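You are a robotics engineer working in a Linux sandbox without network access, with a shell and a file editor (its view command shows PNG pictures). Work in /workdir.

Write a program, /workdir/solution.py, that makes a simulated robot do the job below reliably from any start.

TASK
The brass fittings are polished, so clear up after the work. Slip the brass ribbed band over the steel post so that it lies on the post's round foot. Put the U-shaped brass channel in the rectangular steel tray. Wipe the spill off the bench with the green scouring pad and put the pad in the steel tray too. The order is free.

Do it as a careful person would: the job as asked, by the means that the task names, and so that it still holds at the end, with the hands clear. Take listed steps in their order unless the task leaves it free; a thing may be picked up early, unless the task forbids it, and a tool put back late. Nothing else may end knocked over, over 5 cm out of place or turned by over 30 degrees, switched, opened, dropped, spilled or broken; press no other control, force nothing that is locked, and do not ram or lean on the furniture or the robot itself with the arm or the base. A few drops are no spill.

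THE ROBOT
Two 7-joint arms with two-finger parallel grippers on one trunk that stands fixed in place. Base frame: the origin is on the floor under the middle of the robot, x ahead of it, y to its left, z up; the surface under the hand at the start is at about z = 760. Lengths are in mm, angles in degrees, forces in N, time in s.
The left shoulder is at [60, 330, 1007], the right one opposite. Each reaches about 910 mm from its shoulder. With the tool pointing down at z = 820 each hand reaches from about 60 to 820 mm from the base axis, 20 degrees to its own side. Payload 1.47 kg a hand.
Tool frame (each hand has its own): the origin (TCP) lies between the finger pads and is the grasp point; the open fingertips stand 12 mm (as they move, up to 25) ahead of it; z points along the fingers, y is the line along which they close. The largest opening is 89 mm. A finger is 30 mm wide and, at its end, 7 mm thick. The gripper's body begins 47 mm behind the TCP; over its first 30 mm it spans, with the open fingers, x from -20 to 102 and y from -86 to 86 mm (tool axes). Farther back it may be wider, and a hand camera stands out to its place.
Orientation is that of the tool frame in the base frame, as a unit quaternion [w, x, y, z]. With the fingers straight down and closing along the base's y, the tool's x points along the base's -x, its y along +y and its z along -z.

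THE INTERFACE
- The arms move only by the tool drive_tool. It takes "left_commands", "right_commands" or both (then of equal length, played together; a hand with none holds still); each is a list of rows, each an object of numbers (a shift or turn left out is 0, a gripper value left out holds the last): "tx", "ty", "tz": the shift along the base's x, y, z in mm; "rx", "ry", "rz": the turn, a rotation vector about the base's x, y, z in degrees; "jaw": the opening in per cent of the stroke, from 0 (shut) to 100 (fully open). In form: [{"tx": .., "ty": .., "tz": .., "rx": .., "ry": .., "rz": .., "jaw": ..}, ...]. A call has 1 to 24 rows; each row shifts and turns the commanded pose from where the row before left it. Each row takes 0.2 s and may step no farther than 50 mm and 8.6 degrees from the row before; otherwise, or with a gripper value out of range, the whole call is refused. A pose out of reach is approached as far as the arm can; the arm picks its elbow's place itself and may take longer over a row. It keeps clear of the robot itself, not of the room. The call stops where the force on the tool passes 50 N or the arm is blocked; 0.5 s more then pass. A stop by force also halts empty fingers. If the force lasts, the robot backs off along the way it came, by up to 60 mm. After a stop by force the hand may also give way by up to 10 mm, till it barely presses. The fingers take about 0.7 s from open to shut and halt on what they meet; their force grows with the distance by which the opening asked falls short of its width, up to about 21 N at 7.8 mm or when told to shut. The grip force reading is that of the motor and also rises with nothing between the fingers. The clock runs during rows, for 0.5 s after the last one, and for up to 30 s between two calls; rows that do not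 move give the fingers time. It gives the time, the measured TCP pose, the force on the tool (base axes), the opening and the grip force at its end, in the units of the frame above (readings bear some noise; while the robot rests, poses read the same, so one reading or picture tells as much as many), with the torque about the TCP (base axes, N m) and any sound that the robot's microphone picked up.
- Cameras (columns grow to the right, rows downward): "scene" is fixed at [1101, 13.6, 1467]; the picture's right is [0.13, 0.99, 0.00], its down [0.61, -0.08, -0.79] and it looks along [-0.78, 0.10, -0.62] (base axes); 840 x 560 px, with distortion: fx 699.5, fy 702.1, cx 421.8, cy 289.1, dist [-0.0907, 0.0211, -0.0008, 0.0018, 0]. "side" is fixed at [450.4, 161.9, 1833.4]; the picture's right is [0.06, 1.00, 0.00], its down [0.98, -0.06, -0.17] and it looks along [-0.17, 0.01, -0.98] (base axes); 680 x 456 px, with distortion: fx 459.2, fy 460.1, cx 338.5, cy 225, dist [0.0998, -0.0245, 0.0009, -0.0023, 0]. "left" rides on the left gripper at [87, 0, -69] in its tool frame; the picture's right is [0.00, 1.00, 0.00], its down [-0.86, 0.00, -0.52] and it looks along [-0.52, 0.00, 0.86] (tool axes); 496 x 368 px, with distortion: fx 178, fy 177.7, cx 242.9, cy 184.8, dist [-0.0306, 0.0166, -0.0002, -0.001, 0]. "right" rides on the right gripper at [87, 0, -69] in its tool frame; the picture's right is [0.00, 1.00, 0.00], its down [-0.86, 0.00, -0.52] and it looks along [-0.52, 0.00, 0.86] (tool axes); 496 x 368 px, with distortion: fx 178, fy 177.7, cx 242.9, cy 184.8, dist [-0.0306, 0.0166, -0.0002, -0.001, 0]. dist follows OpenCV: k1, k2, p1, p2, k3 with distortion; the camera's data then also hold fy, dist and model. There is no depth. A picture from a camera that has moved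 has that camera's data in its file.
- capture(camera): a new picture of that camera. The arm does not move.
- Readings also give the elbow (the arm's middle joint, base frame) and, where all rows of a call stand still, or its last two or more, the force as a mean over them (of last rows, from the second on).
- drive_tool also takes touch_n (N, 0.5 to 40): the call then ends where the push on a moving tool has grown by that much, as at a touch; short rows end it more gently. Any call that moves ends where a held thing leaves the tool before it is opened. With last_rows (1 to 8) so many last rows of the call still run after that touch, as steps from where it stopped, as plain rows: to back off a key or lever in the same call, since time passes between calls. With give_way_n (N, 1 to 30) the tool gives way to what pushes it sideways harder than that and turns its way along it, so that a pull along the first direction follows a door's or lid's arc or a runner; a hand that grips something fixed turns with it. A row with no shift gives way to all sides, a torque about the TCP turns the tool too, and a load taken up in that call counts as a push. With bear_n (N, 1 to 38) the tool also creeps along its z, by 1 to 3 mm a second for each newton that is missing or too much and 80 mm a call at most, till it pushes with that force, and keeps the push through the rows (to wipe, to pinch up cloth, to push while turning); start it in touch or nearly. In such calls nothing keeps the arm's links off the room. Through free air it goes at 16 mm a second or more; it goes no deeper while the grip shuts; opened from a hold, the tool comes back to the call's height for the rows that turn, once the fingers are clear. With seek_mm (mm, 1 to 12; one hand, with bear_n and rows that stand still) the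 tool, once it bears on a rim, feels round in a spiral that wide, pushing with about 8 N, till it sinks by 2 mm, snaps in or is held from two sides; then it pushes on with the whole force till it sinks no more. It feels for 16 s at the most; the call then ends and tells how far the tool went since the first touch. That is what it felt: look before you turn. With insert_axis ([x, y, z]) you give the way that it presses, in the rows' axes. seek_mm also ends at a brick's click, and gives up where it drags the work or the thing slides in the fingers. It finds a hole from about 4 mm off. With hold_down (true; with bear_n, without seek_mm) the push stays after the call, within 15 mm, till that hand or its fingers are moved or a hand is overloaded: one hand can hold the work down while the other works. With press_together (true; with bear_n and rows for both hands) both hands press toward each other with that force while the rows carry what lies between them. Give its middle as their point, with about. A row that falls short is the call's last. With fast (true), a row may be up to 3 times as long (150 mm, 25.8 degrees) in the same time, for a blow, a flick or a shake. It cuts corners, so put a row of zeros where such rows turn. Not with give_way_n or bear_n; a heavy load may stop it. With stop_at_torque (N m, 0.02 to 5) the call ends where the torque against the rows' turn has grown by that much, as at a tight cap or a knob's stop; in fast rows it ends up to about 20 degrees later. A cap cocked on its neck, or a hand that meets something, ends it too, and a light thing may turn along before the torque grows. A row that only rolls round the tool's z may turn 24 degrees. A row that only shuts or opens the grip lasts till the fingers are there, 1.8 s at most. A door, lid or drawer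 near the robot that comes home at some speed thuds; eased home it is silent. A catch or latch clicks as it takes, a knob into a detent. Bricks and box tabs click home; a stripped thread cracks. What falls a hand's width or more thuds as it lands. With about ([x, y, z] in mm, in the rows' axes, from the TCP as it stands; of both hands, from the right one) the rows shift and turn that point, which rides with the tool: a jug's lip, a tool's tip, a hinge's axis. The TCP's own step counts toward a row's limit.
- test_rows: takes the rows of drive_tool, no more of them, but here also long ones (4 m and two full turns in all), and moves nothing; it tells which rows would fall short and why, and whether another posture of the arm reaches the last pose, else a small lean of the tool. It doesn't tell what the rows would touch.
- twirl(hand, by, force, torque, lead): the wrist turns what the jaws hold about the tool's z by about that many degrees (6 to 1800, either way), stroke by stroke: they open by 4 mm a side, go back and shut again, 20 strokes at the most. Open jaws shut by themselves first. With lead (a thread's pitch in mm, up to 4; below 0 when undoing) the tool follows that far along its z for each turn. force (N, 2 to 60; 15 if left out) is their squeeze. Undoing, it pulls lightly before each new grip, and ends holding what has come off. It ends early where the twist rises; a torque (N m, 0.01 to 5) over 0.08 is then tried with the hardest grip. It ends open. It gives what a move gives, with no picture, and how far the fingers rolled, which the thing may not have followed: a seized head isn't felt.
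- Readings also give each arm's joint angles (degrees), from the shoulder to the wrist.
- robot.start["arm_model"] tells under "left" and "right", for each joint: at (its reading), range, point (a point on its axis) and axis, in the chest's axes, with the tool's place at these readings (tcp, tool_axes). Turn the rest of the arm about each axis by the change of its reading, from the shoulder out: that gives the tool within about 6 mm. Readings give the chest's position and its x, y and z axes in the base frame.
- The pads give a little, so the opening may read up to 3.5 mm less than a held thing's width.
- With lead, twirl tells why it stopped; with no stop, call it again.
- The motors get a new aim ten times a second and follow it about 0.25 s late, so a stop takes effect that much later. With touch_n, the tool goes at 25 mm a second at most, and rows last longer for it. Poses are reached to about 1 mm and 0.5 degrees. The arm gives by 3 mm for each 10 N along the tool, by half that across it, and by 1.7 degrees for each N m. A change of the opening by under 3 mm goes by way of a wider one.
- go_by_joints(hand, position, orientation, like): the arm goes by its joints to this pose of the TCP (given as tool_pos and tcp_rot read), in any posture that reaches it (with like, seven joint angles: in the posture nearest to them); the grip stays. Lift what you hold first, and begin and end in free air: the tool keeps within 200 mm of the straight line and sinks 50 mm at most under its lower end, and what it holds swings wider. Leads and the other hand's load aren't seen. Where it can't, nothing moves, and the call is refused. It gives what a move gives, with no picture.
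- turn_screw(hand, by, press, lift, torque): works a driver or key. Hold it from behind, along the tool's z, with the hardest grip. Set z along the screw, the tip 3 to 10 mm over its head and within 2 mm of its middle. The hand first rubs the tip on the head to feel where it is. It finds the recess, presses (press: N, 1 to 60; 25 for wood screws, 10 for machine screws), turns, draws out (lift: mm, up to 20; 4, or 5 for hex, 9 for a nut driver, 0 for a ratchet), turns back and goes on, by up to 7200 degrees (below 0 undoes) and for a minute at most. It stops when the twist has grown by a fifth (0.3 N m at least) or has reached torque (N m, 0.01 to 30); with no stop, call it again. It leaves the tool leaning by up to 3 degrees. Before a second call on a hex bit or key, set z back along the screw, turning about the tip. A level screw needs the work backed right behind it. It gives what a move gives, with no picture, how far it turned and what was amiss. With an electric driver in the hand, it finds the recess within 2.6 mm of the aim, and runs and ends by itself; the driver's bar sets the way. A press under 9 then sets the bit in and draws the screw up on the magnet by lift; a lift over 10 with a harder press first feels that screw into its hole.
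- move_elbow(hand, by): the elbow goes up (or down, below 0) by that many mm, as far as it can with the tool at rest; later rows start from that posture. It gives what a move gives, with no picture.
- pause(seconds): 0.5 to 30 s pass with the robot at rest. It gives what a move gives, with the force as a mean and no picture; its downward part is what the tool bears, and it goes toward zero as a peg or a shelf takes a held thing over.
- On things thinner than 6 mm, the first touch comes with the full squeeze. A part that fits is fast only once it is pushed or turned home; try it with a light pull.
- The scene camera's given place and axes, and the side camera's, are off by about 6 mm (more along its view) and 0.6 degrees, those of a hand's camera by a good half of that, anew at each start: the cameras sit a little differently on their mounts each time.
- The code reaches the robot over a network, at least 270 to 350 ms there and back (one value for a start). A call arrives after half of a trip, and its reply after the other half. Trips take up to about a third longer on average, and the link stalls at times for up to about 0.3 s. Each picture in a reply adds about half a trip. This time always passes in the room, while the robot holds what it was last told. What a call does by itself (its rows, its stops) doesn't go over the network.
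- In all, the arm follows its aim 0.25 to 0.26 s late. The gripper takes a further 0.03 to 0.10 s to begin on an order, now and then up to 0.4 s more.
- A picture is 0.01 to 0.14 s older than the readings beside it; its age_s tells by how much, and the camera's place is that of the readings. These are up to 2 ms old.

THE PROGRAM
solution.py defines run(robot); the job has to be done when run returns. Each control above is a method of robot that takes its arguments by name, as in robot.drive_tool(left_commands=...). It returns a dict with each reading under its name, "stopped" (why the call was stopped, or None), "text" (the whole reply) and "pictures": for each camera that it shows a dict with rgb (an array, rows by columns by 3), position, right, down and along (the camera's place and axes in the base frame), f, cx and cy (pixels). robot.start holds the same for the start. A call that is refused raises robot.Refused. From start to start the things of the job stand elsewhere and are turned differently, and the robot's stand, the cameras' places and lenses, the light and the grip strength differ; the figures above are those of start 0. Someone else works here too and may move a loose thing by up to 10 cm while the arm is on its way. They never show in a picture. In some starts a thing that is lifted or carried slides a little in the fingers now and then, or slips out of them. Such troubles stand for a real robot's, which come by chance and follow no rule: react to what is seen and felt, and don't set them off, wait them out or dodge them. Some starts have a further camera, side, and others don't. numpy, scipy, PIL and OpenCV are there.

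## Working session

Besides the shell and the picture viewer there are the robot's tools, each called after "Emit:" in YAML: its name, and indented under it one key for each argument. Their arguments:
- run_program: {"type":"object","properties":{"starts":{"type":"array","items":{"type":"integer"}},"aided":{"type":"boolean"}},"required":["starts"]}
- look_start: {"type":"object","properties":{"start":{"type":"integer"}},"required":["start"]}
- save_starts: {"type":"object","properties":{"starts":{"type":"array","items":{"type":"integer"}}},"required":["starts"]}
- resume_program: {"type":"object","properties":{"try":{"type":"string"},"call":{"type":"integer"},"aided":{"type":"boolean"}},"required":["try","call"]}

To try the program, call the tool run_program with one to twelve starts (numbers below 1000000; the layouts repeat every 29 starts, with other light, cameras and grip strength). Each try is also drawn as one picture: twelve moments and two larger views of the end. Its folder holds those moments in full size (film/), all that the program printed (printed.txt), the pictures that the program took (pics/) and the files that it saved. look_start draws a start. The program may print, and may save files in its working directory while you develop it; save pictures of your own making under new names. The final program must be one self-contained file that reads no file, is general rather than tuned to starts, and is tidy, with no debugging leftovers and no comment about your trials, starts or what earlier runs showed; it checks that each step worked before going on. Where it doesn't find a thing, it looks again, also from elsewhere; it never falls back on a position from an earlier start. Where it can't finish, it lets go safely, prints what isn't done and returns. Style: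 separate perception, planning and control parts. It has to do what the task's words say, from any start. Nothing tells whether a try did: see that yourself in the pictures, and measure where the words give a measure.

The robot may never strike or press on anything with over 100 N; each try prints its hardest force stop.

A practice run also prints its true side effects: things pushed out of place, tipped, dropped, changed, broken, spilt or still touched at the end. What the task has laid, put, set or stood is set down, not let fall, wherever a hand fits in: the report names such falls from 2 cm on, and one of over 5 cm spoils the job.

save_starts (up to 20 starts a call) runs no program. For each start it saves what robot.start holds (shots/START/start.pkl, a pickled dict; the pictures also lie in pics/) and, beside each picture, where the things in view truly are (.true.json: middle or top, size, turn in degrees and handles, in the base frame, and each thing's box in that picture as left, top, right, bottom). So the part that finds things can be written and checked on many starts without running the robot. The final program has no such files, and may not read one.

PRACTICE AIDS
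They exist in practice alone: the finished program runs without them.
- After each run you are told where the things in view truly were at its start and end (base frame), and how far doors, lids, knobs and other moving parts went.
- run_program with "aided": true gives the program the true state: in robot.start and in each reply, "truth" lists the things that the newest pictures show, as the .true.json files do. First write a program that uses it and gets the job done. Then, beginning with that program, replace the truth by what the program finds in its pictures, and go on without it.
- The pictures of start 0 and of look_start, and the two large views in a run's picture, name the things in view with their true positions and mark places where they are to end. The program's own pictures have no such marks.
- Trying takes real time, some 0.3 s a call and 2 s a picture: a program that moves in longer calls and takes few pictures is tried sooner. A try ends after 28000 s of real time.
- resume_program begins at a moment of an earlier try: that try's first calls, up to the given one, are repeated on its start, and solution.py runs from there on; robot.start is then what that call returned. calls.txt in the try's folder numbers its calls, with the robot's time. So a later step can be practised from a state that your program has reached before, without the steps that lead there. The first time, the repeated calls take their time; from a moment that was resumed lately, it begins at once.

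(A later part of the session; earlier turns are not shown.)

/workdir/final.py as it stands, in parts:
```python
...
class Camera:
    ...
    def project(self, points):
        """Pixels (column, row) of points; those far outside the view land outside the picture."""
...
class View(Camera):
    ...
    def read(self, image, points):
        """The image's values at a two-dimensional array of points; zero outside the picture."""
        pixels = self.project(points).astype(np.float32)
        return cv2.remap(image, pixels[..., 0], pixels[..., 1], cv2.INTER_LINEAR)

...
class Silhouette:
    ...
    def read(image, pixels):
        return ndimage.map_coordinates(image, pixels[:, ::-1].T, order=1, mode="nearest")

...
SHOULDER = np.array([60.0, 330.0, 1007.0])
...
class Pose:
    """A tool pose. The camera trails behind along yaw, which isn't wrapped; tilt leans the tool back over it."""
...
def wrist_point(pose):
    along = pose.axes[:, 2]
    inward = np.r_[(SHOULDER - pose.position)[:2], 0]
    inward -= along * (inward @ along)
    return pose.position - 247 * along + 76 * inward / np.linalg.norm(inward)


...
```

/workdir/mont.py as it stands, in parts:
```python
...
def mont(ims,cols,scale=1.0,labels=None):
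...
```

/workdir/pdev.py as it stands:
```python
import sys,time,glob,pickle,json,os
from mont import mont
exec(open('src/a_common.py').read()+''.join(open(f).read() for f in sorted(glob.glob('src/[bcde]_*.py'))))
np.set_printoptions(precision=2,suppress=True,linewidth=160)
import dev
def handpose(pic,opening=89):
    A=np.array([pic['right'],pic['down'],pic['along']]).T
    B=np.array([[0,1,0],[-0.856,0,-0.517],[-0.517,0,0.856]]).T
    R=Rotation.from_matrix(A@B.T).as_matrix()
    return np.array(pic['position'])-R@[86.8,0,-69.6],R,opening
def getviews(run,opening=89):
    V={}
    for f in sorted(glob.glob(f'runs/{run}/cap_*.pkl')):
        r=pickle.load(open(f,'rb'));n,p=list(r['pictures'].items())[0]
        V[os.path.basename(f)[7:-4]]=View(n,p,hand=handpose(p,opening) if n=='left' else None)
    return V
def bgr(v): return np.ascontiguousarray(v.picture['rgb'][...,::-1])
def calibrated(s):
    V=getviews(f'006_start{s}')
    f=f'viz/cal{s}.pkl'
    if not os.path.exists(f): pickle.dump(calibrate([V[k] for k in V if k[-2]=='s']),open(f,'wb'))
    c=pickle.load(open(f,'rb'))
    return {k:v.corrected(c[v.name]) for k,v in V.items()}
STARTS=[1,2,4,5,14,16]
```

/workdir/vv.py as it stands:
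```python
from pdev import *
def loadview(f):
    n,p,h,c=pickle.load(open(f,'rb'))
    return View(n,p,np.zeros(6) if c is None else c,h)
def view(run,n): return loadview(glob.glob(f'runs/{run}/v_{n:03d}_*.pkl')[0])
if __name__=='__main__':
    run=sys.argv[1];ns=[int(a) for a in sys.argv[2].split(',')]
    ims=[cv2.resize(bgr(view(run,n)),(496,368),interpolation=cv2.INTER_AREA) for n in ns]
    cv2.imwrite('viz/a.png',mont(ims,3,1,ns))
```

```bash
cd /workdir && for s in 14 15 29; do grep -A24 "DROPPED" runs/011_start$s/log.txt | cut -c1-190 | grep -v -E "find (post|tray|band|pad)|find_pad"| head -8;  grep -E "find channel|refit|plan_channel" runs/011_start$s/log.txt | cut -c1-170; done; ls runs/011_start14/v_* | tr '\n' ' '; ls runs/011_start18/v_* | tr '\n' ' '
```

```text
DROPPED channel [405.  -20.9 836.2]
SETBACK the channel has slipped from the fingers
29 t=79 drive 6   [ 405.7  -18.8 1060.3] F [-1.   0.3 -0.2] op 0.0 23.2 [13  3 33 99 -2 79 22] 
30 t=81 drive 1  [100.0] [ 405.8  -19.2 1060.6] F [-0.2  0.7  0. ] op 88.7 0.1 [13  3 33 99 -2 79 22] 
31 t=84 go_by 0   [ 479.5  520.8 1059.8] F [0.  0.6 0.4] op 88.7 0.0 [-21  -4  -3 106   0  78 136] 
32 capture left
      TRUTH brass channel [422.0, 11.0, 796.0] -20.0
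33 t=88 drive 12   [ 450.1  331.1 1008.4] F [-0.6 -0.2 -0.5] op 88.7 0.0 [ -6 -17   5 127   1  69  88] 
   find channel [530.1 207.6 780. ] yaw -50 up 1.00 s=0.98 ERR [ 0.1 -0.4  0. ] -1 [1.4s]
   find channel [529.7 207.1 780. ] yaw -49 up 1.00 s=0.97 ERR [-0.3 -0.9  0. ] -0 [0.3s]
   plan_channel_grasp [0.1s] Grasp(pose=Pose(([529.7, 207.1, 781.5]), yaw=-229.4542955888471, tilt=0), opening=80.0, width=60.0)
   refit channel [529.5 207.1 780. ] yaw -50 up 1.00 s=0.99 ERR [-0.5 -0.9  0. ] -1
   find channel [418.    4.9 780. ] yaw 161 up 1.00 s=0.90 ERR [ -4.   -6.1 -16. ] 1 [2.9s]
   find channel [420.7   9.2 780. ] yaw 160 up 1.00 s=0.97 ERR [ -1.3  -1.8 -16. ] -0 [0.4s]
   plan_channel_grasp [0.1s] Grasp(pose=Pose(([420.7,   9.2, 781.5]), yaw=-200.08809854082716, tilt=0), opening=80.0, width=60.0)
   refit channel [417.   12.5 780. ] yaw 151 up 1.00 s=0.88 ERR [ -5.    1.5 -16. ] -9
   find channel [420.3   8.8 780. ] yaw 160 up 1.00 s=0.97 ERR [ -1.7  -2.2 -16. ] 0 [0.4s]
   plan_channel_grasp [0.1s] Grasp(pose=Pose(([420.3,   8.8, 781.5]), yaw=-199.9141242247955, tilt=0), opening=80.0, width=60.0)
   refit channel [417.3  12.3 780. ] yaw 151 up 1.00 s=0.88 ERR [ -4.7   1.3 -16. ] -9
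   find channel [420.6   8.1 780. ] yaw 160 up 1.00 s=0.97 ERR [ -1.4  -2.9 -16. ] -0 [0.3s]
   plan_channel_grasp [0.1s] Grasp(pose=Pose(([420.6,   8.1, 781.5]), yaw=-200.34672208723765, tilt=0), opening=80.0, width=60.0)
   refit channel [417.1  12.3 780. ] yaw 151 up 1.00 s=0.88 ERR [ -4.9   1.3 -16. ] -9
   find channel [417.5   4.3 780. ] yaw 161 up 1.00 s=0.90 ERR [ -4.5  -6.7 -16. ] 1 [2.4s]
   find channel [420.7   8.9 780. ] yaw 159 up 1.00 s=0.97 ERR [ -1.3  -2.1 -16. ] -1 [0.3s]
   plan_channel_grasp [0.1s] Grasp(pose=Pose(([420.7,   8.9, 781.5]), yaw=-201.01336490960767, tilt=0), opening=80.0, width=60.0)
   refit channel [417.2  12.  780. ] yaw 151 up 1.00 s=0.88 ERR [ -4.8   1.  -16. ] -9
   find channel [420.5   8.6 780. ] yaw 159 up 1.00 s=0.97 ERR [ -1.5  -2.4 -16. ] -1 [0.4s]
   plan_channel_grasp [0.1s] Grasp(pose=Pose(([420.5,   8.6, 781.5]), yaw=-200.69734902462346, tilt=0), opening=80.0, width=60.0)
   refit channel [417.3  12.2 780. ] yaw 151 up 1.00 s=0.88 ERR [ -4.7   1.2 -16. ] -9
   find channel [420.4   8.6 780. ] yaw 160 up 1.00 s=0.97 ERR [ -1.6  -2.4 -16. ] -0 [0.4s]
   plan_channel_grasp [0.1s] Grasp(pose=Pose(([420.4,   8.6, 781.5]), yaw=-200.39798164722134, tilt=0), opening=80.0, width=60.0)
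   refit channel [417.1  12.4 780. ] yaw 151 up 1.00 s=0.88 ERR [ -4.9   1.4 -16. ] -9
   find channel [417.9   5.2 780. ] yaw 162 up 1.00 s=0.90 ERR [ -4.1  -5.8 -16. ] 2 [2.4s]
DROPPED channel [378.3 -32.1 836.4]
SETBACK the channel has slipped from the fingers
28 t=82 drive 6   [ 378.1  -30.9 1058. ] F [-0.2  0.2 -2.8] op 1.8 24.5 [ 16   0  33 102   0  78 -18] 
29 t=84 drive 1  [100.0] [ 377.9  -31.4 1059.5] F [-0.4 -0.8 -0.2] op 88.5 0.0 [ 16   0  33 101   0  78 -18]  heard: thud
30 t=88 go_by 0   [ 479.8  520.4 1060.2] F [0.8 0.8 0. ] op 88.5 0.1 [-20  -4  -4 105   0  78 136] 
31 capture left
      TRUTH brass channel [358.0, 0.0, 780.0] -79.0
      TRUTH steel tray [416.0, -167.0, 780.0] 101.0
   find channel [406.9 488.9 780. ] yaw 32 up 1.00 s=0.99 ERR [-0.1 -0.1  0. ] 0 [2.2s]
   find channel [407.1 488.8 780. ] yaw 33 up 1.00 s=0.98 ERR [ 0.1 -0.2  0. ] 1 [0.6s]
   plan_channel_grasp [0.1s] Grasp(pose=Pose(([407.1, 488.8, 781.5]), yaw=-147.17334437615654, tilt=0), opening=80.0, width=60.0)
   refit channel [406.8 488.3 780. ] yaw 32 up 1.00 s=0.99 ERR [-0.2 -0.7  0. ] 0
   find channel [357.6   0.2 780. ] yaw -79 up 1.00 s=0.96 ERR [-0.4  0.2  0. ] -0 [3.3s]
   find channel [357.4  -0.6 780. ] yaw -79 up 1.00 s=0.98 ERR [-0.6 -0.6  0. ] -0 [0.5s]
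   plan_channel_grasp [0.1s] Grasp(pose=Pose(([357.4,  -0.6, 781.5]), yaw=-259.2049260957895, tilt=0), opening=80.0, width=60.0)
   refit channel [356.    7.4 780. ] yaw -80 up 1.00 s=0.94 ERR [-2.   7.4  0. ] -1
   find channel [357.5  -0.7 780. ] yaw -79 up 1.00 s=0.98 ERR [-0.5 -0.7  0. ] -0 [0.4s]
   plan_channel_grasp [0.1s] Grasp(pose=Pose(([357.5,  -0.7, 781.5]), yaw=-259.2026366241532, tilt=0), opening=80.0, width=60.0)
   refit channel [355.7   8.1 780. ] yaw -80 up 1.00 s=0.94 ERR [-2.3  8.1  0. ] -1
   find channel [357.3  -0.7 780. ] yaw -79 up 1.00 s=0.98 ERR [-0.7 -0.7  0. ] -0 [0.4s]
   plan_channel_grasp [0.1s] Grasp(pose=Pose(([357.3,  -0.7, 781.5]), yaw=-259.2384674732986, tilt=0), opening=80.0, width=60.0)
   refit channel [355.5   8.4 780. ] yaw -80 up 1.00 s=0.94 ERR [-2.5  8.4  0. ] -1
   find channel [357.8  -0.1 780. ] yaw -79 up 1.00 s=0.96 ERR [-0.2 -0.1  0. ] -0 [3.7s]
   find channel [357.3  -0.7 780. ] yaw -79 up 1.00 s=0.98 ERR [-0.7 -0.7  0. ] -0 [0.4s]
   plan_channel_grasp [0.1s] Grasp(pose=Pose(([357.3,  -0.7, 781.5]), yaw=-259.1889090921281, tilt=0), opening=80.0, width=60.0)
   refit channel [355.8   8.4 780. ] yaw -80 up 1.00 s=0.94 ERR [-2.2  8.4  0. ] -1
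   find channel [357.   -0.6 780. ] yaw -79 up 1.00 s=0.98 ERR [-1.  -0.6  0. ] -0 [0.4s]
   plan_channel_grasp [0.1s] Grasp(pose=Pose(([357. ,  -0.6, 781.5]), yaw=-259.3991271514994, tilt=0), opening=80.0, width=60.0)
   refit channel [355.8   8.4 780. ] yaw -80 up 1.00 s=0.94 ERR [-2.2  8.4  0. ] -1
   find channel [357.7  -0.4 780. ] yaw -79 up 1.00 s=0.98 ERR [-0.3 -0.4  0. ] 0 [0.4s]
   plan_channel_grasp [0.1s] Grasp(pose=Pose(([357.7,  -0.4, 781.5]), yaw=-258.9081015594363, tilt=0), opening=80.0, width=60.0)
   refit channel [356.    7.3 780. ] yaw -80 up 1.00 s=0.94 ERR [-2.   7.3  0. ] -1
   find channel [357.7  -0.1 780. ] yaw -79 up 1.00 s=0.96 ERR [-0.3 -0.1  0. ] -0 [2.6s]
DROPPED channel [342.4 -55.2 836.1]
SETBACK the channel has slipped from the fingers
27 t=75 drive 6   [341.9 -55.9 923.1] F [-0.9 -1.1  0.4] op 0.0 21.2 [ 11   5  44 120  -5  55  69] stopped in row 4 (left hand): the held thing left the tool; the commanded pose is now the m
SETBACK the hand was stopped: stopped in row 4 (left hand): the held thing left the tool; the commanded pose is now the measured one
28 t=76 drive 5   [ 342.1  -53.8 1057. ] F [-0.9 -0.2  0.4] op 0.0 20.7 [ 10  -2  43 104   1  77  65] 
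29 t=78 drive 1  [100.0] [ 342.   -54.1 1057.1] F [-0.7  0.8  0.7] op 88.8 0.0 [ 10  -2  43 104   1  77  65] 
30 t=81 go_by 0   [ 480.6  519.6 1060.3] F [-0.2  0.3 -0.7] op 88.8 0.2 [-27  -4   3 106   0  78 136] 
31 capture left
   find channel [393.2 247.7 780. ] yaw 3 up 1.00 s=0.98 ERR [0.2 0.7 0. ] -1 [2.2s]
   find channel [393.6 246.9 780. ] yaw 4 up 1.00 s=0.98 ERR [ 0.6 -0.1  0. ] 0 [0.3s]
   plan_channel_grasp [0.1s] Grasp(pose=Pose(([393.6, 246.9, 781.5]), yaw=-175.81040294811544, tilt=0), opening=80.0, width=60.0)
   refit channel [392.6 246.8 780. ] yaw 3 up 1.00 s=0.99 ERR [-0.4 -0.2  0. ] -1
   find channel [343.4 -31.5 780. ] yaw 13 up 1.00 s=0.97 ERR [0.4 0.5 0. ] -1 [5.5s]
   find channel [343.2 -32.  780. ] yaw 14 up 1.00 s=0.98 ERR [ 0.2 -0.   0. ] 0 [0.4s]
   plan_channel_grasp [0.1s] Grasp(pose=Pose(([343.2, -32. , 781.5]), yaw=-165.89510168226064, tilt=0), opening=80.0, width=60.0)
   refit channel [342.7 -32.4 780. ] yaw 13 up 1.00 s=0.99 ERR [-0.3 -0.4  0. ] -1
   find channel [ 342.3 -153.5  784. ] yaw 14 up 1.00 s=0.97 ERR [1.3 0.5 4. ] -1 [0.2s]
   find channel [ 341.6 -152.7  780. ] yaw 15 up 1.00 s=0.98 ERR [0.6 1.3 0. ] -0 [6.9s]
   find channel [ 341.3 -153.3  780. ] yaw 14 up 1.00 s=0.98 ERR [0.3 0.7 0. ] -1 [0.3s]
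   plan_channel_grasp [0.1s] Grasp(pose=Pose(([ 341.3, -153.3,  781.5]), yaw=-165.87673214551018, tilt=0), opening=80.0, width=60.0)
   refit channel [ 341.1 -154.1  780. ] yaw 14 up 1.00 s=0.99 ERR [ 0.1 -0.1  0. ] -1
runs/011_start14/v_004_left.pkl runs/011_start14/v_006_left.pkl runs/011_start14/v_008_left.pkl runs/011_start14/v_010_left.pkl runs/011_start14/v_012_left.pkl runs/011_start14/v_013_scene.pkl runs/011_start14/v_015_left.pkl runs/011_start14/v_016_scene.pkl runs/011_start14/v_022_left.pkl runs/011_start14/v_032_left.pkl runs/011_start14/v_034_left.pkl runs/011_start14/v_036_left.pkl runs/011_start14/v_038_left.pkl runs/011_start14/v_040_left.pkl runs/011_start14/v_041_scene.pkl runs/011_start14/v_043_left.pkl runs/011_start14/v_044_scene.pkl runs/011_start14/v_050_left.pkl runs/011_start14/v_053_left.pkl runs/011_start14/v_054_scene.pkl runs/011_start14/v_060_left.pkl runs/011_start14/v_063_left.pkl runs/011_start14/v_064_scene.pkl runs/011_start14/v_069_left.pkl runs/011_start14/v_073_left.pkl runs/011_start14/v_075_left.pkl runs/011_start14/v_077_left.pkl runs/011_start14/v_079_left.pkl runs/011_start14/v_081_left.pkl runs/011_start14/v_082_scene.pkl runs/011_start14/v_084_left.pkl runs/011_start14/v_085_scene.pkl runs/011_start14/v_092_left.pkl runs/011_start14/v_095_left.pkl runs/011_start14/v_096_scene.pkl runs/011_start14/v_102_left.pkl runs/011_start14/v_105_left.pkl runs/011_start14/v_106_scene.pkl runs/011_start14/v_112_left.pkl runs/011_start14/v_116_left.pkl runs/011_start14/v_118_left.pkl runs/011_start14/v_120_left.pkl runs/011_start14/v_122_left.pkl runs/011_start14/v_124_left.pkl runs/011_start14/v_125_scene.pkl runs/011_start18/v_004_left.pkl runs/011_start18/v_006_left.pkl runs/011_start18/v_008_left.pkl runs/011_start18/v_010_left.pkl runs/011_start18/v_012_left.pkl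 runs/011_start18/v_013_scene.pkl runs/011_start18/v_015_left.pkl runs/011_start18/v_016_scene.pkl runs/011_start18/v_022_left.pkl runs/011_start18/v_032_left.pkl runs/011_start18/v_034_left.pkl runs/011_start18/v_036_left.pkl runs/011_start18/v_038_left.pkl runs/011_start18/v_040_left.pkl runs/011_start18/v_041_scene.pkl runs/011_start18/v_043_left.pkl runs/011_start18/v_044_scene.pkl runs/011_start18/v_049_left.pkl runs/011_start18/v_052_left.pkl runs/011_start18/v_053_scene.pkl runs/011_start18/v_059_left.pkl runs/011_start18/v_062_left.pkl runs/011_start18/v_063_scene.pkl runs/011_start18/v_068_left.pkl runs/011_start18/v_072_left.pkl runs/011_start18/v_074_left.pkl runs/011_start18/v_076_left.pkl runs/011_start18/v_078_left.pkl runs/011_start18/v_080_left.pkl runs/011_start18/v_081_scene.pkl runs/011_start18/v_083_left.pkl runs/011_start18/v_084_scene.pkl runs/011_start18/v_090_left.pkl runs/011_start18/v_093_left.pkl runs/011_start18/v_094_scene.pkl runs/011_start18/v_099_left.pkl runs/011_start18/v_102_left.pkl runs/011_start18/v_103_scene.pkl runs/011_start18/v_108_left.pkl runs/011_start18/v_112_left.pkl runs/011_start18/v_114_left.pkl runs/011_start18/v_116_left.pkl runs/011_start18/v_118_left.pkl runs/011_start18/v_120_left.pkl runs/011_start18/v_121_scene.pkl 
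```

```bash
cd /workdir && cat > vm.py <<'EOF'
from vv import *
# python3 vm.py run:n,n run:n ...
ims=[];labs=[]
for a in sys.argv[1:]:
    run,ns=a.split(':')
    for n in ns.split(','):
        ims.append(cv2.resize(bgr(view(run,int(n))),(496,368),interpolation=cv2.INTER_AREA));labs.append(f'{run[4:]}:{n}')
cv2.imwrite('viz/a.png',mont(ims,3,1,labs))
EOF
ls runs/011_start15/v_* | sed 's/.*v_//' | tr '\n' ' '; grep -A40 "plan_channel_grasp" runs/011_start29/log.txt | tail -n +42 | head -60 | cut -c1-170 | grep -v -E "find (post|band|pad)|find_pad"; python3 vm.py 011_start14:38,43,50 011_start18:38,43,49 011_start15:37,42,49
```

```text
005_left.pkl 007_left.pkl 009_left.pkl 011_left.pkl 013_left.pkl 014_scene.pkl 016_left.pkl 017_scene.pkl 022_left.pkl 031_left.pkl 033_left.pkl 035_left.pkl 037_left.pkl 039_left.pkl 040_scene.pkl 042_left.pkl 043_scene.pkl 048_left.pkl 051_left.pkl 052_scene.pkl 058_left.pkl 061_left.pkl 062_scene.pkl 068_left.pkl 072_left.pkl 074_left.pkl 076_left.pkl 078_left.pkl 080_left.pkl 081_scene.pkl 083_left.pkl 084_scene.pkl 090_left.pkl 093_left.pkl 094_scene.pkl 099_left.pkl 102_left.pkl 103_scene.pkl 108_left.pkl 112_left.pkl 114_left.pkl 116_left.pkl 118_left.pkl 120_left.pkl 121_scene.pkl --
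   plan_channel_grasp [0.1s] Grasp(pose=Pose(([343.2, -32. , 781.5]), yaw=-165.89510168226064, tilt=0), opening=80.0, width=60.0)
44 t=129 drive 1  [89.88764044943821] [344.3 -30.1 991.6] F [0.  0.3 0.1] op 79.7 0.1 [ -4  -5  54 116   4  67  86] 
45 t=131 drive 4   [344.3 -30.  990.5] F [ 0.   0.1 -0.1] op 79.7 0.0 [ -2  -5  52 116   4  67  63] 
46 t=133 drive 4   [343.7 -31.3 859.2] F [-0.4  0.2  0.4] op 79.7 0.1 [ -2  11  55 128 -13  46  76] 
47 t=134 drive 3   [344.  -30.4 843.3] F [-0.9  1.2  0. ] op 79.7 0.1 [  0  14  53 129 -16  44  78] 
48 t=136 drive 2   [343.1 -31.3 843.4] F [-0.7 -0.2 -0.1] op 79.7 0.1 [  0  14  53 129 -16  44  78] 
49 capture left
   refit channel [342.7 -32.4 780. ] yaw 13 up 1.00 s=0.99 ERR [-0.3 -0.4  0. ] -1
50 t=139 drive 11 {'touch_n': 4.0}  [343.  -32.1 790.5] F [-0.1 -0.4  0. ] op 79.7 0.0 [  6  22  46 130 -26  38  85] 
51 t=141 drive 6 {'touch_n': 4.0}  [342.8 -32.4 781.1] F [ 0.1 -0.7 -0.1] op 79.7 0.1 [  7  23  44 130 -28  36  86] 
52 t=147 drive 1  [0.0] [343.4 -34.1 784.3] F [ 0.1 -1.7  4.3] op 62.8 25.8 [  7  23  45 130 -27  36  86] 
53 t=149 drive 5   [341.8 -31.3 835. ] F [ 0.3 -0.2 -5.2] op 62.8 25.4 [  2  15  51 128 -17  44  79] 
   plan_tray_place [0.6s] Pose(([ 340.8, -155. ,  785.5]), yaw=-165.72767696404856, tilt=(0.0))
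   plan_route [0.0s] [Pose(([ 340.8, -155. ,  836.5]), yaw=-165.72767696404856, tilt=(0.0))]
54 t=152 drive 5   [ 340.4 -153.9  834.3] F [ 0.6  0.  -5.3] op 62.8 25.9 [ 22  34  44 103 -29  55  93] 
55 capture left
      TRUTH brass channel [340.0, -153.0, 830.0] 14.0
      TRUTH steel tray [393.0, -263.0, 827.0] 14.0
56 capture scene
   find tray None [5.2s]
57 t=161 drive 9 {'touch_n': 4.0}  [ 340.4 -154.9  792.5] F [-0.2 -0.9 -5.3] op 62.8 25.6 [ 25  38  40 104 -32  50  94] 
58 t=162 drive 2   [ 340.2 -155.2  794.3] F [ 0.3 -0.4 -5.5] op 62.8 26.1 [ 24  38  41 105 -32  50  95] 
59 t=165 drive 14 {'touch_n': 4.0}  [ 341.  -155.8  784.3] F [-1.8 -0.4 -0.8] op 62.8 26.1 [ 25  38  40 105 -33  47  96] stopped in row 10 (left hand): the force on the t
60 t=166 drive 1  [89.88764044943821] [ 341.1 -155.4  784.3] F [-0.6 -0.5  0.8] op 79.5 0.2 [ 25  38  40 106 -33  47  96] 
61 t=168 drive 4   [ 340.  -154.8  814.4] F [0.1 0.1 0.9] op 79.5 0.0 [ 24  35  42 105 -30  50  94] 
62 t=170 drive 6   [ 340.8 -154.2  991.7] F [ 0.2  0.1 -1. ] op 79.5 0.1 [ 19  23  50  92 -18  73  86] 
63 t=171 drive 1   [ 340.6 -154.4  991.4] F [-0.3  0.5 -0.7] op 79.5 0.0 [ 19  23  50  92 -18  73  86] 
64 capture left
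      TRUTH brass channel [341.0, -154.0, 780.0] 15.0
      TRUTH steel tray [395.0, -264.0, 780.0] 15.0
   find channel [ 342.3 -153.5  784. ] yaw 14 up 1.00 s=0.97 ERR [1.3 0.5 4. ] -1 [0.2s]
65 t=174 drive 3   [ 340.9 -154.1 1060.5] F [-0.2  0.3  0.5] op 79.5 0.0 [ 22  22  49  81 -17  83  85] 
66 t=175 drive 1  [100.0] [ 341.2 -154.1 1060.4] F [-0.3 -0.1 -1.1] op 88.5 0.0 [ 22  22  49  81 -17  83  85] 
67 t=177 go_by 0   [ 478.5  522.1 1059.7] F [-0.5  0.7 -0.5] op 88.5 0.0 [-25  -4   0 106   0  78 136] 
68 capture left
69 t=181 drive 12   [ 451.5  330.  1011.2] F [ 0.1 -0.2 -0.1] op 88.5 0.1 [ -9 -17   8 127   2  70  88] 
70 capture left
71 t=186 drive 12   [ 450.1 -118.9 1062. ] F [-0.2 -0.1  0.5] op 88.5 0.0 [ 26  28  34  67 -15  88  88] 
72 capture left
73 t=190 drive 9   [ 501.4  200.3 1029.3] F [-0.2 -0.5 -0.1] op 88.5 0.1 [ -6  -4  22 111   2  73   5] 
74 capture left
--
   plan_channel_grasp [0.1s] Grasp(pose=Pose(([ 341.3, -153.3,  781.5]), yaw=-165.87673214551018, tilt=0), opening=80.0, width=60.0)
81 t=231 drive 1  [89.88764044943821] [ 342.9 -152.1  991.7] F [-0.2  0.3 -1.2] op 79.6 0.1 [ 20  23  49  91 -18  74 102] 
82 t=232 drive 3   [ 342.3 -152.8  991.2] F [-0.3  0.   0.3] op 79.6 0.1 [ 17  25  53  91 -20  74  87] 
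83 t=234 drive 4   [ 342.3 -153.5  858.4] F [ 0.8 -0.9 -0.1] op 79.6 0.0 [ 19  33  48 103 -29  57  93] 
84 t=235 drive 3   [ 342.  -153.   843.5] F [ 0.1 -0.9 -1.1] op 79.6 0.1 [ 20  34  46 104 -30  56  93] 
85 capture left
   refit channel [ 341.1 -154.1  780. ] yaw 14 up 1.00 s=0.99 ERR [ 0.1 -0.1  0. ] -1
86 t=239 drive 11 {'touch_n': 4.0}  [ 342.4 -152.5  790.6] F [-0.2 -0.2 -0.3] op 79.6 0.0 [ 23  39  42 105 -34  50  96] 
87 t=240 drive 2   [ 341.8 -153.1  789.7] F [-0.2 -0.4 -0.7] op 79.6 0.1 [ 23  39  42 105 -34  50  96] 
88 t=242 drive 6 {'touch_n': 4.0}  [ 341.2 -153.5  781.4] F [-0.7  0.  -0.6] op 79.6 0.2 [ 24  40  41 105 -34  49  96] 
89 t=248 drive 1  [0.0] [ 341.5 -153.7  784.4] F [ 0.6 -1.2  6. ] op 63.0 26.2 [ 23  39  42 105 -34  48  96] 
90 t=250 drive 5   [ 341.3 -153.3  834.2] F [-0.2 -0.2 -6.1] op 63.0 25.4 [ 21  35  46 103 -30  55  94] 
   plan_tray_place [0.9s] Pose(([ 338.4, -275.2,  785.5]), yaw=-165.14944247999253, tilt=(0.0))
   plan_route [0.0s] [Pose(([ 338.4, -275.2,  836.5]), yaw=-165.14944247999253, tilt=(0.0))]
91 t=253 drive 5   [ 339.2 -274.2  834.2] F [-0.2  0.9 -5.1] op 63.0 26.7 [ 42  54  39  67 -32  70  95] 
92 capture left
      TRUTH brass channel [337.0, -273.0, 831.0] 15.0Traceback (most recent call last):
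  File "/workdir/vm.py", line 7, in <module>
    ims.append(cv2.resize(bgr(view(run,int(n))),(496,368),interpolation=cv2.INTER_AREA));labs.append(f'{run[4:]}:{n}')
                              ~~~~^^^^^^^^^^^^
  File "/workdir/vv.py", line 5, in view
    def view(run,n): return loadview(glob.glob(f'runs/{run}/v_{n:03d}_*.pkl')[0])
                                     ~~~~~~~~~~~~~~~~~~~~~~~~~~~~~~~~~~~~~~~~^^^
IndexError: list index out of range
```

View /workdir/viz/a.png

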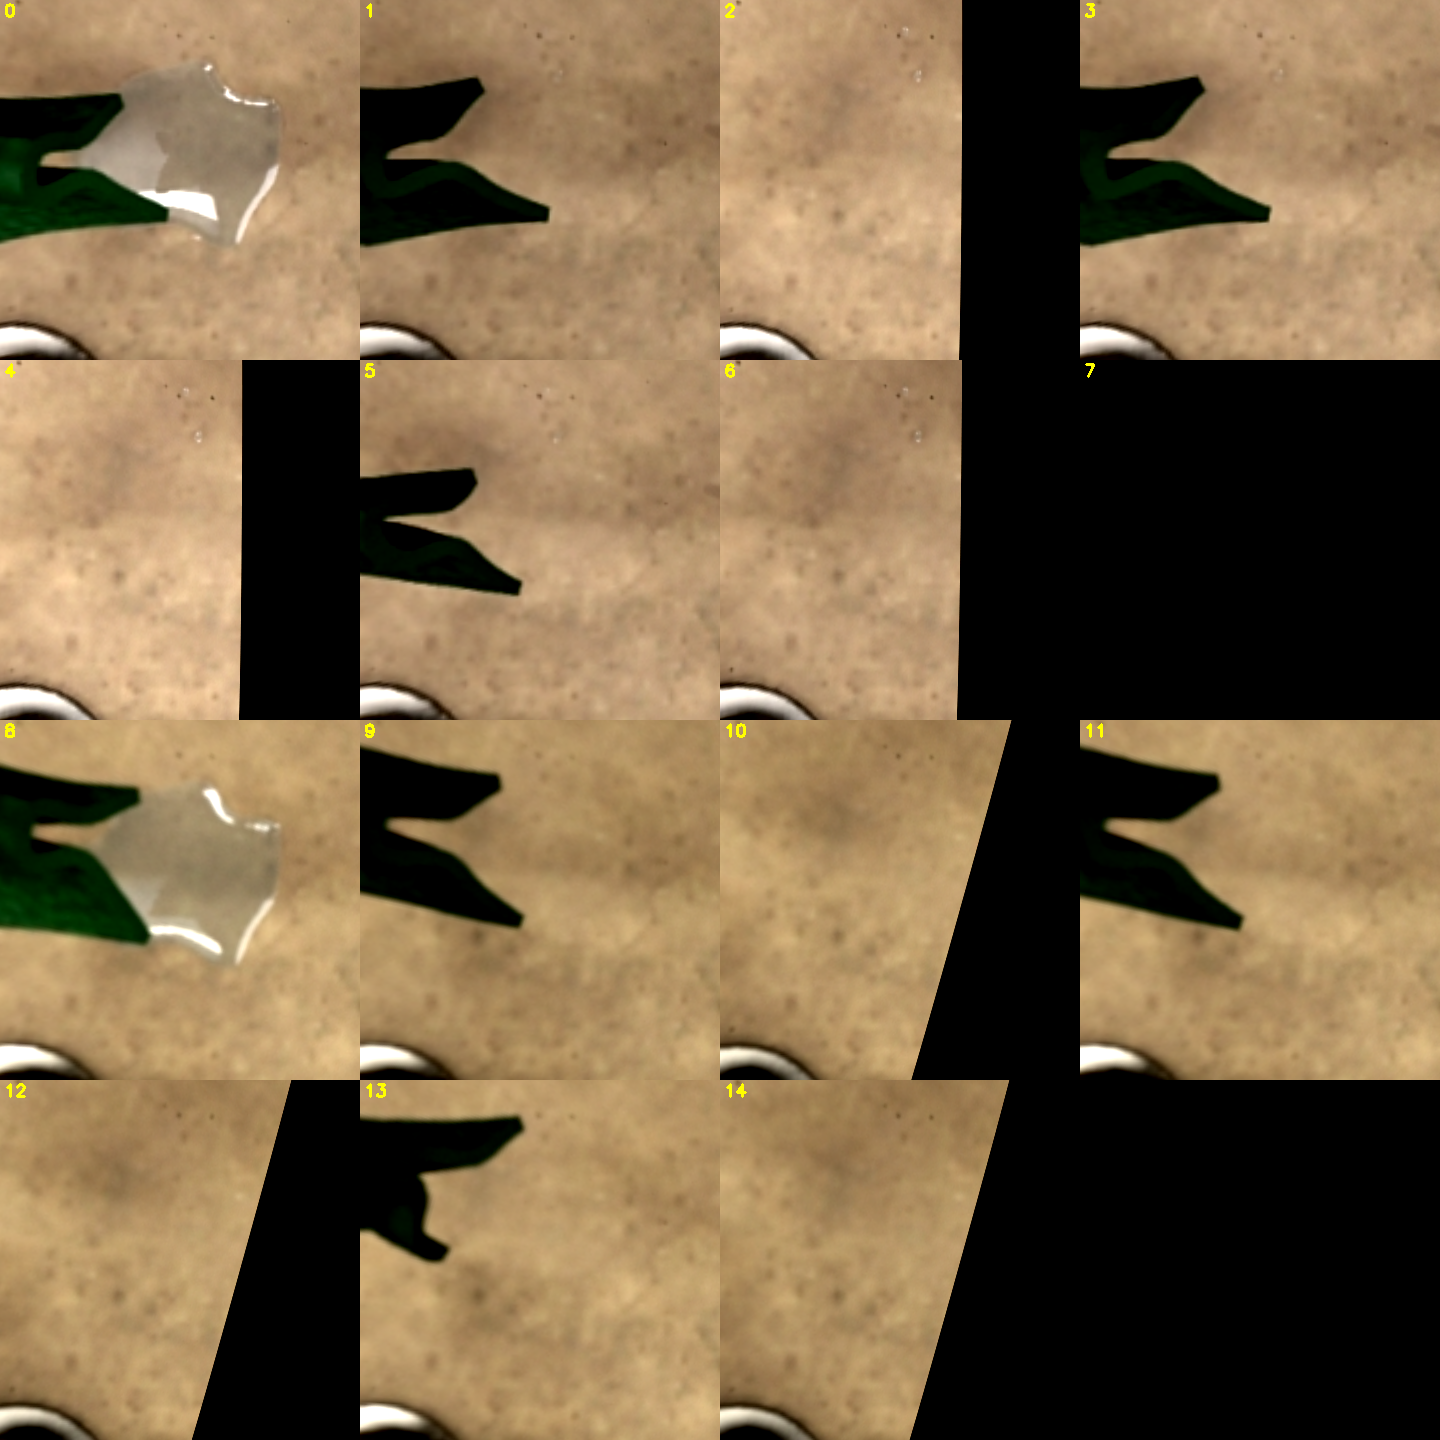

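```bash
cd /workdir && python3 vm.py 011_start14:38,43,50 011_start18:38,43,49 011_start15:37,42,48
```

```text
(no output)
```

View /workdir/viz/a.png

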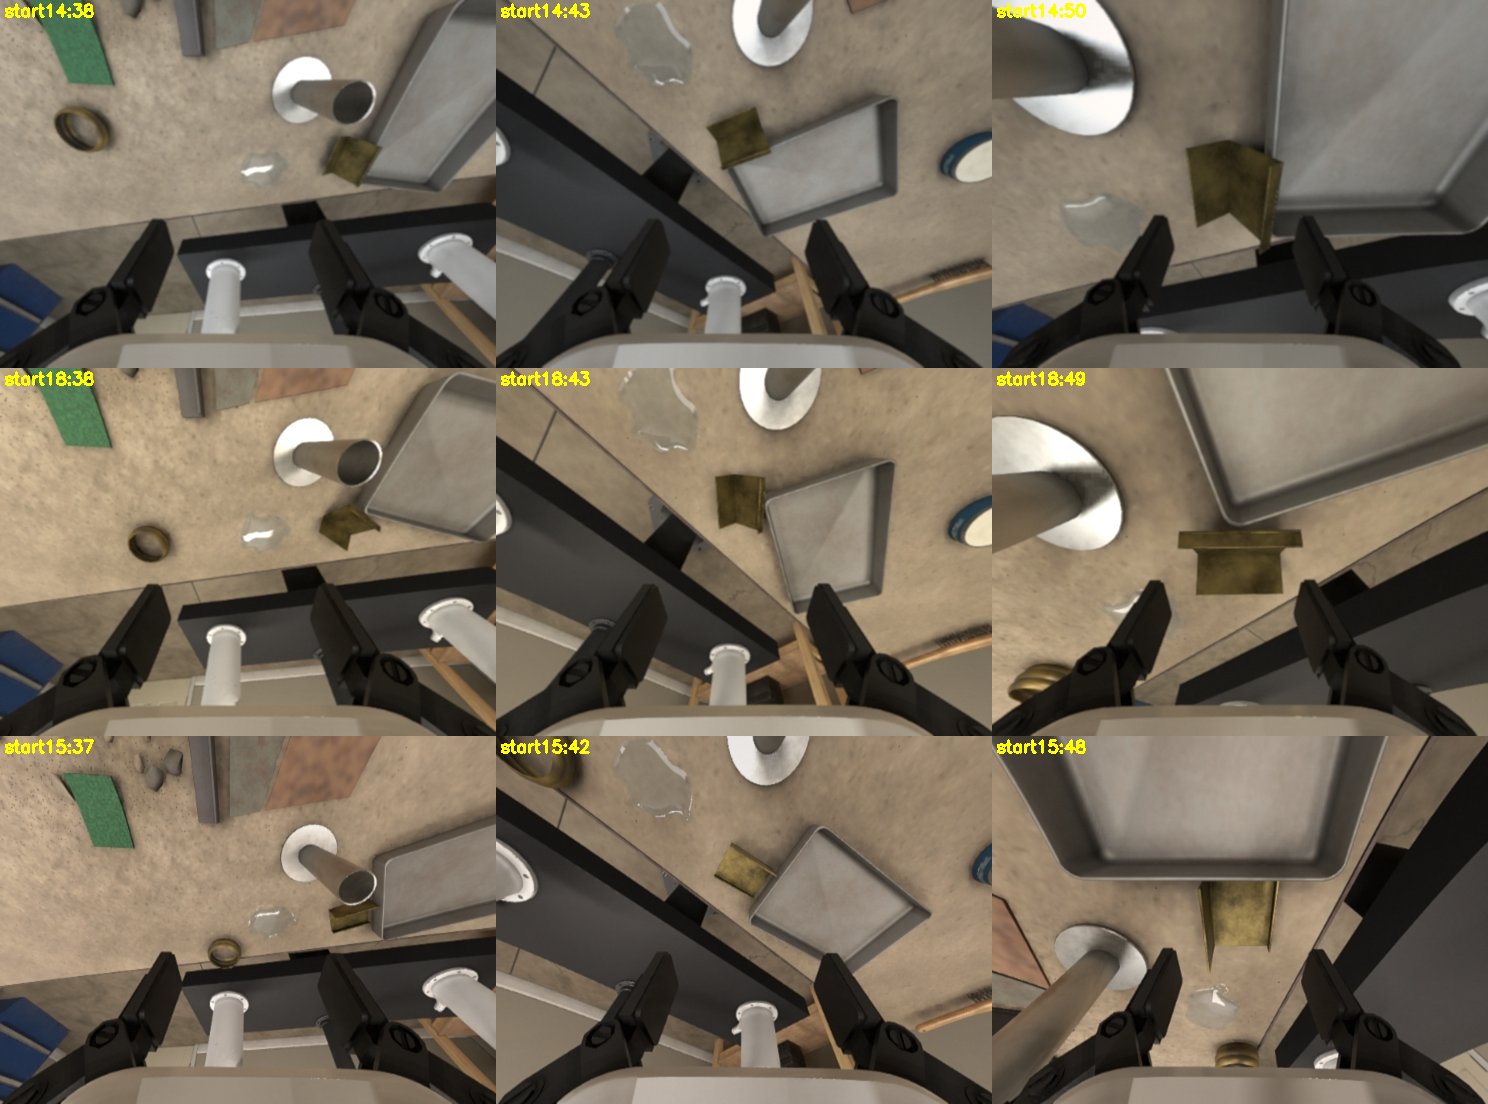

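```bash
cd /workdir && cat > t11.py <<'EOF'
from vv import *
import re
ims=[]
for run in ['009_start6','009_start7','009_start8','009_start10','009_start11','009_start12','009_start5','009_start9']:
    L=open(f'runs/{run}/log.txt').read().split('\n')
    i=[k for k,l in enumerate(L) if 'plan_tray_place' in l][-1]
    n=[int(l.split()[0]) for l in L[i:] if 'capture scene' in l][0]
    l=view(run,n-1);v=view(run,n);p,A,o=l.hand
    im=cv2.resize(bgr(v),None,fx=4,fy=4,interpolation=cv2.INTER_CUBIC)
    for d in (25,40,50,60):
        u=(v.project(p+A[:,2]*d)*4+1.5).astype(int);cv2.circle(im,tuple(u),2,(0,0,255),-1)
    u=(v.project(p+A[:,2]*30)*4).astype(int)
    ims.append(im[u[1]-120:u[1]+120,u[0]-150:u[0]+150])
cv2.imwrite('viz/a.png',mont(ims,4,1,list(range(len(ims)))))
for p in (Pose(np.array([638.4,-161,971.2]),-212,-12),Pose(np.array([339.2,-274.2,834.2]),-165,0),Pose(np.array([547.5,-181.6,796]),-177,-10),Pose(np.array([546.2,-180.6,904.7]),-177,-10)):
    print(np.linalg.norm(wrist_point(p)-SHOULDER))
EOF
python3 t11.py; tail -n 150 runs/011_start29/log.txt | grep -v -E "find (post|band|pad)|find_pad" | sed -n '/^92 /,$p' | cut -c1-170 | head -50; cat kin.py | head -50
```

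```text
661.4794813327688
594.2408716342551
604.5238870765405
616.8358353255103
92 capture left
      TRUTH brass channel [337.0, -273.0, 831.0] 15.0
      TRUTH steel tray [392.0, -383.0, 827.0] 15.0
93 capture scene
   find tray [ 322.9 -458.7  764. ] yaw 90 up 1.00 s=0.31 ERR [-69.1 -75.7 -64. ] 75 [5.3s]
   plan_tray_place [0.9s] Pose(([ 283.3, -378.5,  785.5]), yaw=-180.29681212568113, tilt=(0.0))
   plan_route [0.1s] [Pose(([ 334.2, -266.1,  972.5]), yaw=(-165.14944247999253), tilt=(0.0)), Pose(([ 257.7, -297.5,  972.5]), yaw=-180.29681212568113, tilt=(0.0)), Pose
94 t=264 drive 17   [ 273.6 -347.   881.6] F [-0.9 -1.3 -5.2] op 63.0 25.7 [ 66  70  35  24 -32  90  79] 
95 capture left
      TRUTH brass channel [273.0, -345.0, 876.0] 0.0
      TRUTH steel tray [297.0, -465.0, 873.0] 0.0
96 capture scene
   find tray None [4.0s]
97 t=272 drive 9 {'touch_n': 4.0}  [ 273.3 -348.5  838.2] F [-0.1  0.2 -6. ] op 63.0 25.2 [ 61  68  35  36 -33  82  81] 
SETBACK the hand isn't where it was sent
98 t=275 drive 9   [ 256.2 -291.5  918.8] F [ 0.2 -0.2 -6.1] op 63.0 25.9 [ 47  48  44  66 -31  78  87] 
   plan_route [0.0s] [Pose(([ 341.3, -153.3,  875. ]), yaw=-165.87673214551018, tilt=0)]
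99 t=278 drive 8   [ 330.3 -124.2  918.6] F [ 0.1 -0.7 -6.5] op 63.0 25.9 [ 14  22  52 106 -19  62  87] 
100 t=282 drive 17 {'touch_n': 4.0}  [ 331.7 -124.5  833.1] F [ 0.5  0.9 -5.3] op 63.0 25.9 [ 18  29  45 111 -26  52  91] 
SETBACK the hand isn't where it was sent
101 t=284 drive 8   [ 331.5 -124.2  918.8] F [ 0.7 -0.3 -5. ] op 63.0 26.2 [ 13  22  52 106 -19  62  86] 
   plan_route [0.0s] [Pose(([ 341.3, -153.3,  875. ]), yaw=-165.87673214551018, tilt=0)]
102 t=286 drive 1   [ 331.7 -124.2  918.8] F [ 0.7  0.6 -6.3] op 63.0 26.9 [ 13  22  52 106 -19  62  86] 
103 t=290 drive 17 {'touch_n': 4.0}  [ 331.8 -123.7  833.1] F [-0.7 -0.1 -5.7] op 63.0 25.4 [ 18  29  45 111 -26  51  91] 
SETBACK the hand isn't where it was sent
104 t=292 drive 8   [ 331.6 -124.5  918.2] F [ 0.3  0.8 -6.3] op 63.0 25.7 [ 14  22  51 106 -19  62  86] 
   plan_route [0.0s] [Pose(([ 341.3, -153.3,  875. ]), yaw=-165.87673214551018, tilt=0)]
105 t=294 drive 1   [ 331.7 -123.6  918.4] F [-0.2  0.1 -5.9] op 63.0 26.5 [ 14  22  51 106 -19  62  86] 
106 t=298 drive 17 {'touch_n': 4.0}  [ 331.6 -123.9  833. ] F [-0.4  0.2 -6.3] op 63.0 25.4 [ 18  29  45 111 -26  51  91] 
SETBACK the hand isn't where it was sent
107 t=300 drive 8   [ 332.2 -124.1  917.6] F [ 0.3  0.  -5.2] op 63.0 26.2 [ 14  22  51 106 -19  62  86] 
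   plan_route [0.0s] [Pose(([ 341.3, -153.3,  875. ]), yaw=-165.87673214551018, tilt=0)]
108 t=302 drive 1   [ 331.6 -124.1  917.8] F [ 0.   0.8 -5. ] op 63.0 25.8 [ 14  22  51 106 -19  62  86] 
109 t=306 drive 17 {'touch_n': 4.0}  [ 332.1 -123.6  833. ] F [ 0.3 -0.3 -5.1] op 63.0 26.2 [ 17  30  46 111 -27  52  92] 
SETBACK the hand isn't where it was sent
110 t=309 drive 8   [ 331.6 -124.1  917.3] F [ 0.4  0.2 -5.3] op 63.0 25.4 [ 14  22  51 106 -19  62  86] 
   plan_route [0.0s] [Pose(([ 341.3, -153.3,  875. ]), yaw=-165.87673214551018, tilt=0)]
111 t=310 drive 1   [ 331.5 -124.3  917. ] F [ 1.   0.3 -5.6] op 63.0 26.0 [ 14  22  51 106 -19  62  86] 
112 t=314 drive 17 {'touch_n': 4.0}  [ 332.1 -123.8  832.6] F [ 0.7  0.1 -5.4] op 63.0 25.4 [ 17  30  46 111 -27  52  92] 
SETBACK the hand isn't where it was sent
import numpy as np
from scipy.spatial.transform import Rotation as Rot
class Arm:
    def __init__(s,start,h):
        m=start['arm_model'][h]
        A=np.array(start['chest axes']).T; o=np.array(start['chest position'])
        s.at=np.array(m['at']); s.lim=np.array(m['range'])
        s.pt=np.array(m['point'])@A.T+o; s.ax=np.array(m['axis'])@A.T
        s.ax/=np.linalg.norm(s.ax,axis=1)[:,None]
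        s.tcp=A@np.array(m['tcp'])+o; s.R=A@np.array(m['tool_axes']).T
    def fk(s,q):
        R=np.eye(3);t=np.zeros(3);P=[];Z=[]
        Rs=Rot.from_rotvec(s.ax*np.radians(q-s.at)[:,None]).as_matrix()
        for i in range(7):
            P.append(R@s.pt[i]+t);Z.append(R@s.ax[i])
            t=t+R@(s.pt[i]-Rs[i]@s.pt[i]);R=R@Rs[i]
        return R@s.tcp+t,R@s.R,np.array(P),np.array(Z)
    def ik(s,p,R,q,pull=0.3):
        q=np.array(q,float)
        for _ in range(60):
            t,M,P,Z=s.fk(q)
            e=np.r_[(p-t)/300,Rot.from_matrix(R@M.T).as_rotvec()]
            J=np.r_[np.cross(Z,t-P).T/300,Z.T]
            Ji=J.T@np.linalg.inv(J@J.T+1e-4*np.eye(6))
            n=np.zeros(7);n[2]=-np.radians(q[2])*pull
            d=Ji@e+(np.eye(7)-Ji@J)@n
            d*=min(1,0.4/np.abs(d).max())
            q+=np.degrees(d)
            if np.abs(d).max()<1e-3:break
        return q,np.linalg.norm(e)
```

View /workdir/viz/a.png

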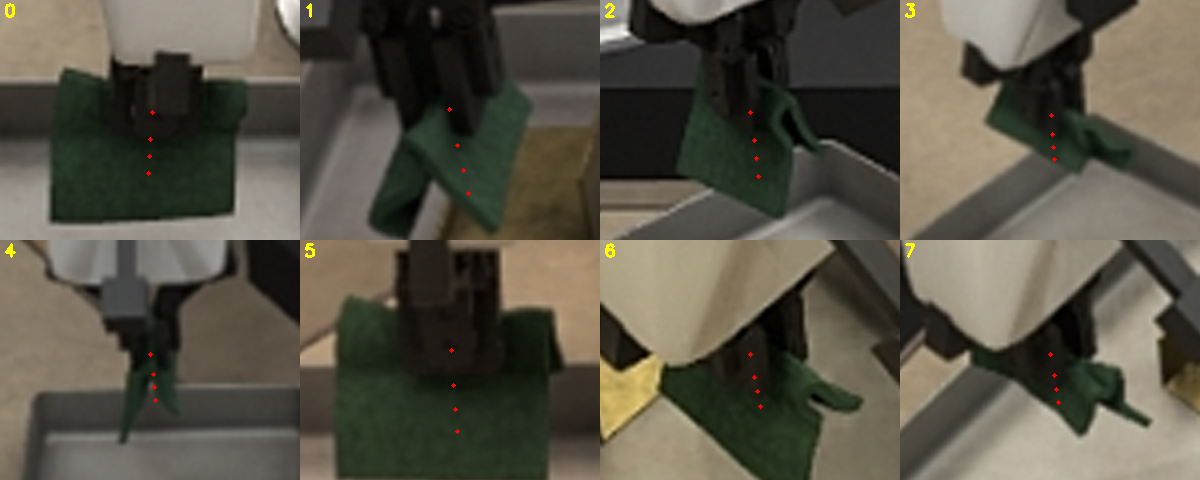

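```bash
cd /workdir && python3 - <<'EOF'
import glob,re,numpy as np
for key in ('find post','find tray','find band','find channel','find pad','refit channel','refit band','find_pad'):
    R=[];none=0
    for f in glob.glob('runs/00[89]*/log.txt')+glob.glob('runs/010*/log.txt'):
        for l in open(f):
            if l.strip().startswith(key+' '):
                m=re.search(r's=([\d.]+) ERR \[(.*?)\]',l)
                if m: e=np.array(m.group(2).split(),float);R.append((float(m.group(1)),np.hypot(*e[:2])))
                else: none+=1
    R=np.array(R);print(key,len(R),'none',none,'score',np.sort(R[:,0])[:8],'err',np.round(np.sort(R[:,1])[-8:],1))
EOF
grep -h -B12 "find post None" runs/009*/log.txt | grep -E "drive|None" | cut -c1-80 | tail -30
```

```text
find post 85 none 4 score [0.48 0.53 0.54 0.55 0.55 0.58 0.58 0.59] err [2.5 2.5 2.5 2.5 2.7 3.  3.1 3.1]
find tray 59 none 0 score [0.48 0.49 0.49 0.49 0.5  0.5  0.51 0.51] err [3.6 3.8 4.1 4.5 4.6 4.6 4.7 5.5]
find band 58 none 0 score [0.84 0.84 0.84 0.85 0.85 0.86 0.87 0.88] err [  1.1   1.2   1.2   1.5   1.6   1.7   2.1 473. ]
find channel 60 none 0 score [0.88 0.89 0.9  0.9  0.9  0.9  0.9  0.92] err [  2.8   3.    3.2   3.3 427.6 446.9 468.2 472.3]
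find pad 62 none 0 score [0.64 0.67 0.71 0.72 0.72 0.73 0.73 0.75] err [2.8 2.8 2.8 2.9 3.3 3.7 4.4 4.4]
refit channel 14 none 0 score [0.97 0.98 0.99 0.99 0.99 0.99 0.99 0.99] err [0.4 0.5 0.5 0.6 0.6 0.8 1.  1.4]
refit band 13 none 0 score [0.85 0.85 0.88 0.91 0.92 0.93 0.93 0.93] err [0.8 0.8 0.8 0.9 0.9 1.1 1.2 1.3]
find_pad 77 none 0 score [0.64 0.67 0.71 0.72 0.72 0.73 0.73 0.75] err [3.7 3.7 3.7 3.7 3.7 4.1 4.4 4.4]
62 t=137 drive 4   [597.1 106.3 802.9] F [-0.8 -0.1 -0.2] op 89.0 0.1 [ -2  31  
63 t=140 drive 6   [597.1 106.7 990.1] F [ 0.   0.4 -0.4] op 89.0 0.0 [ -2  11  
64 t=142 drive 8   [597.2 106.9 991.4] F [ 1.1  0.5 -0.1] op 89.0 0.1 [ 17  21  
65 t=144 drive 4   [576.3 224.6 991.6] F [ 0.7 -0.4 -0.1] op 89.0 0.1 [  9  10  
67 t=147 drive 6   [700.4 416.  991.1] F [0.  0.3 0.3] op 89.0 0.0 [-6 38 -4 60 
   find post None [0.1s]
61 t=130 drive 4   [548.5 107.3 800.2] F [-0.7 -0.1  0.4] op 88.7 0.0 [-20  30  
62 t=132 drive 6   [547.7 108.5 989.7] F [-0.2  0.6 -0.8] op 88.7 0.1 [-22   5  
63 t=135 drive 8   [549.1 108.3 990.3] F [ 1.   0.2 -0.5] op 88.7 0.1 [ -4  14  
64 t=137 drive 3   [538.7 223.  991.6] F [-0.3 -0.2  0.9] op 88.7 0.1 [-13   3  
66 t=140 drive 6   [671.9 415.9 989.4] F [ 1.1 -0.6  0.2] op 88.7 0.2 [-22  31  
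   find post None [0.1s]
```

```bash
cd /workdir && grep -H -E "find (band|channel) .*ERR \[ *-?[0-9]{3}" runs/00[89]*/log.txt runs/010*/log.txt | cut -c1-170; grep -n "fallen\|holding" src/e_control.py
```

```text
runs/008_start1/log.txt:   find channel [ 854.8 -336.9  800. ] yaw -77 up 0.00 s=0.90 ERR [ 410.8 -175.9   16. ] -75 [2.4s]
runs/008_start1/log.txt:   find channel [ 869.6 -356.1  780. ] yaw 148 up 1.00 s=0.89 ERR [ 425.6 -195.1   -4. ] -30 [1.2s]
runs/008_start1/log.txt:   find band [ 855.8 -356.9  775. ] yaw 0 up 1.00 s=0.88 ERR [ 255.8 -397.9   -6. ] 2 [1.7s]
runs/008_start1/log.txt:   find channel [ 848.6 -299.5  800. ] yaw 100 up 0.00 s=0.90 ERR [ 404.6 -138.5   16. ] -78 [3.4s]
runs/008_start1/log.txt:   find channel [ 874.7 -354.8  780. ] yaw 163 up 1.00 s=0.88 ERR [ 430.7 -193.8   -4. ] -15 [1.2s]
136:        self.holding = None         # its name
222:        self.grasp, self.holding, thing = grasp, name, self.scene.things[name]
223:        held = self.hand.pose.holding(thing)
235:            raise Setback(f"the {self.holding} has slipped from the fingers")
291:        level = self.hand.pose.holding(Thing(np.zeros(3), turn("z", self.hand.pose.yaw), 0.0))
330:        self.grasp, self.holding = grasp, "pad"
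```

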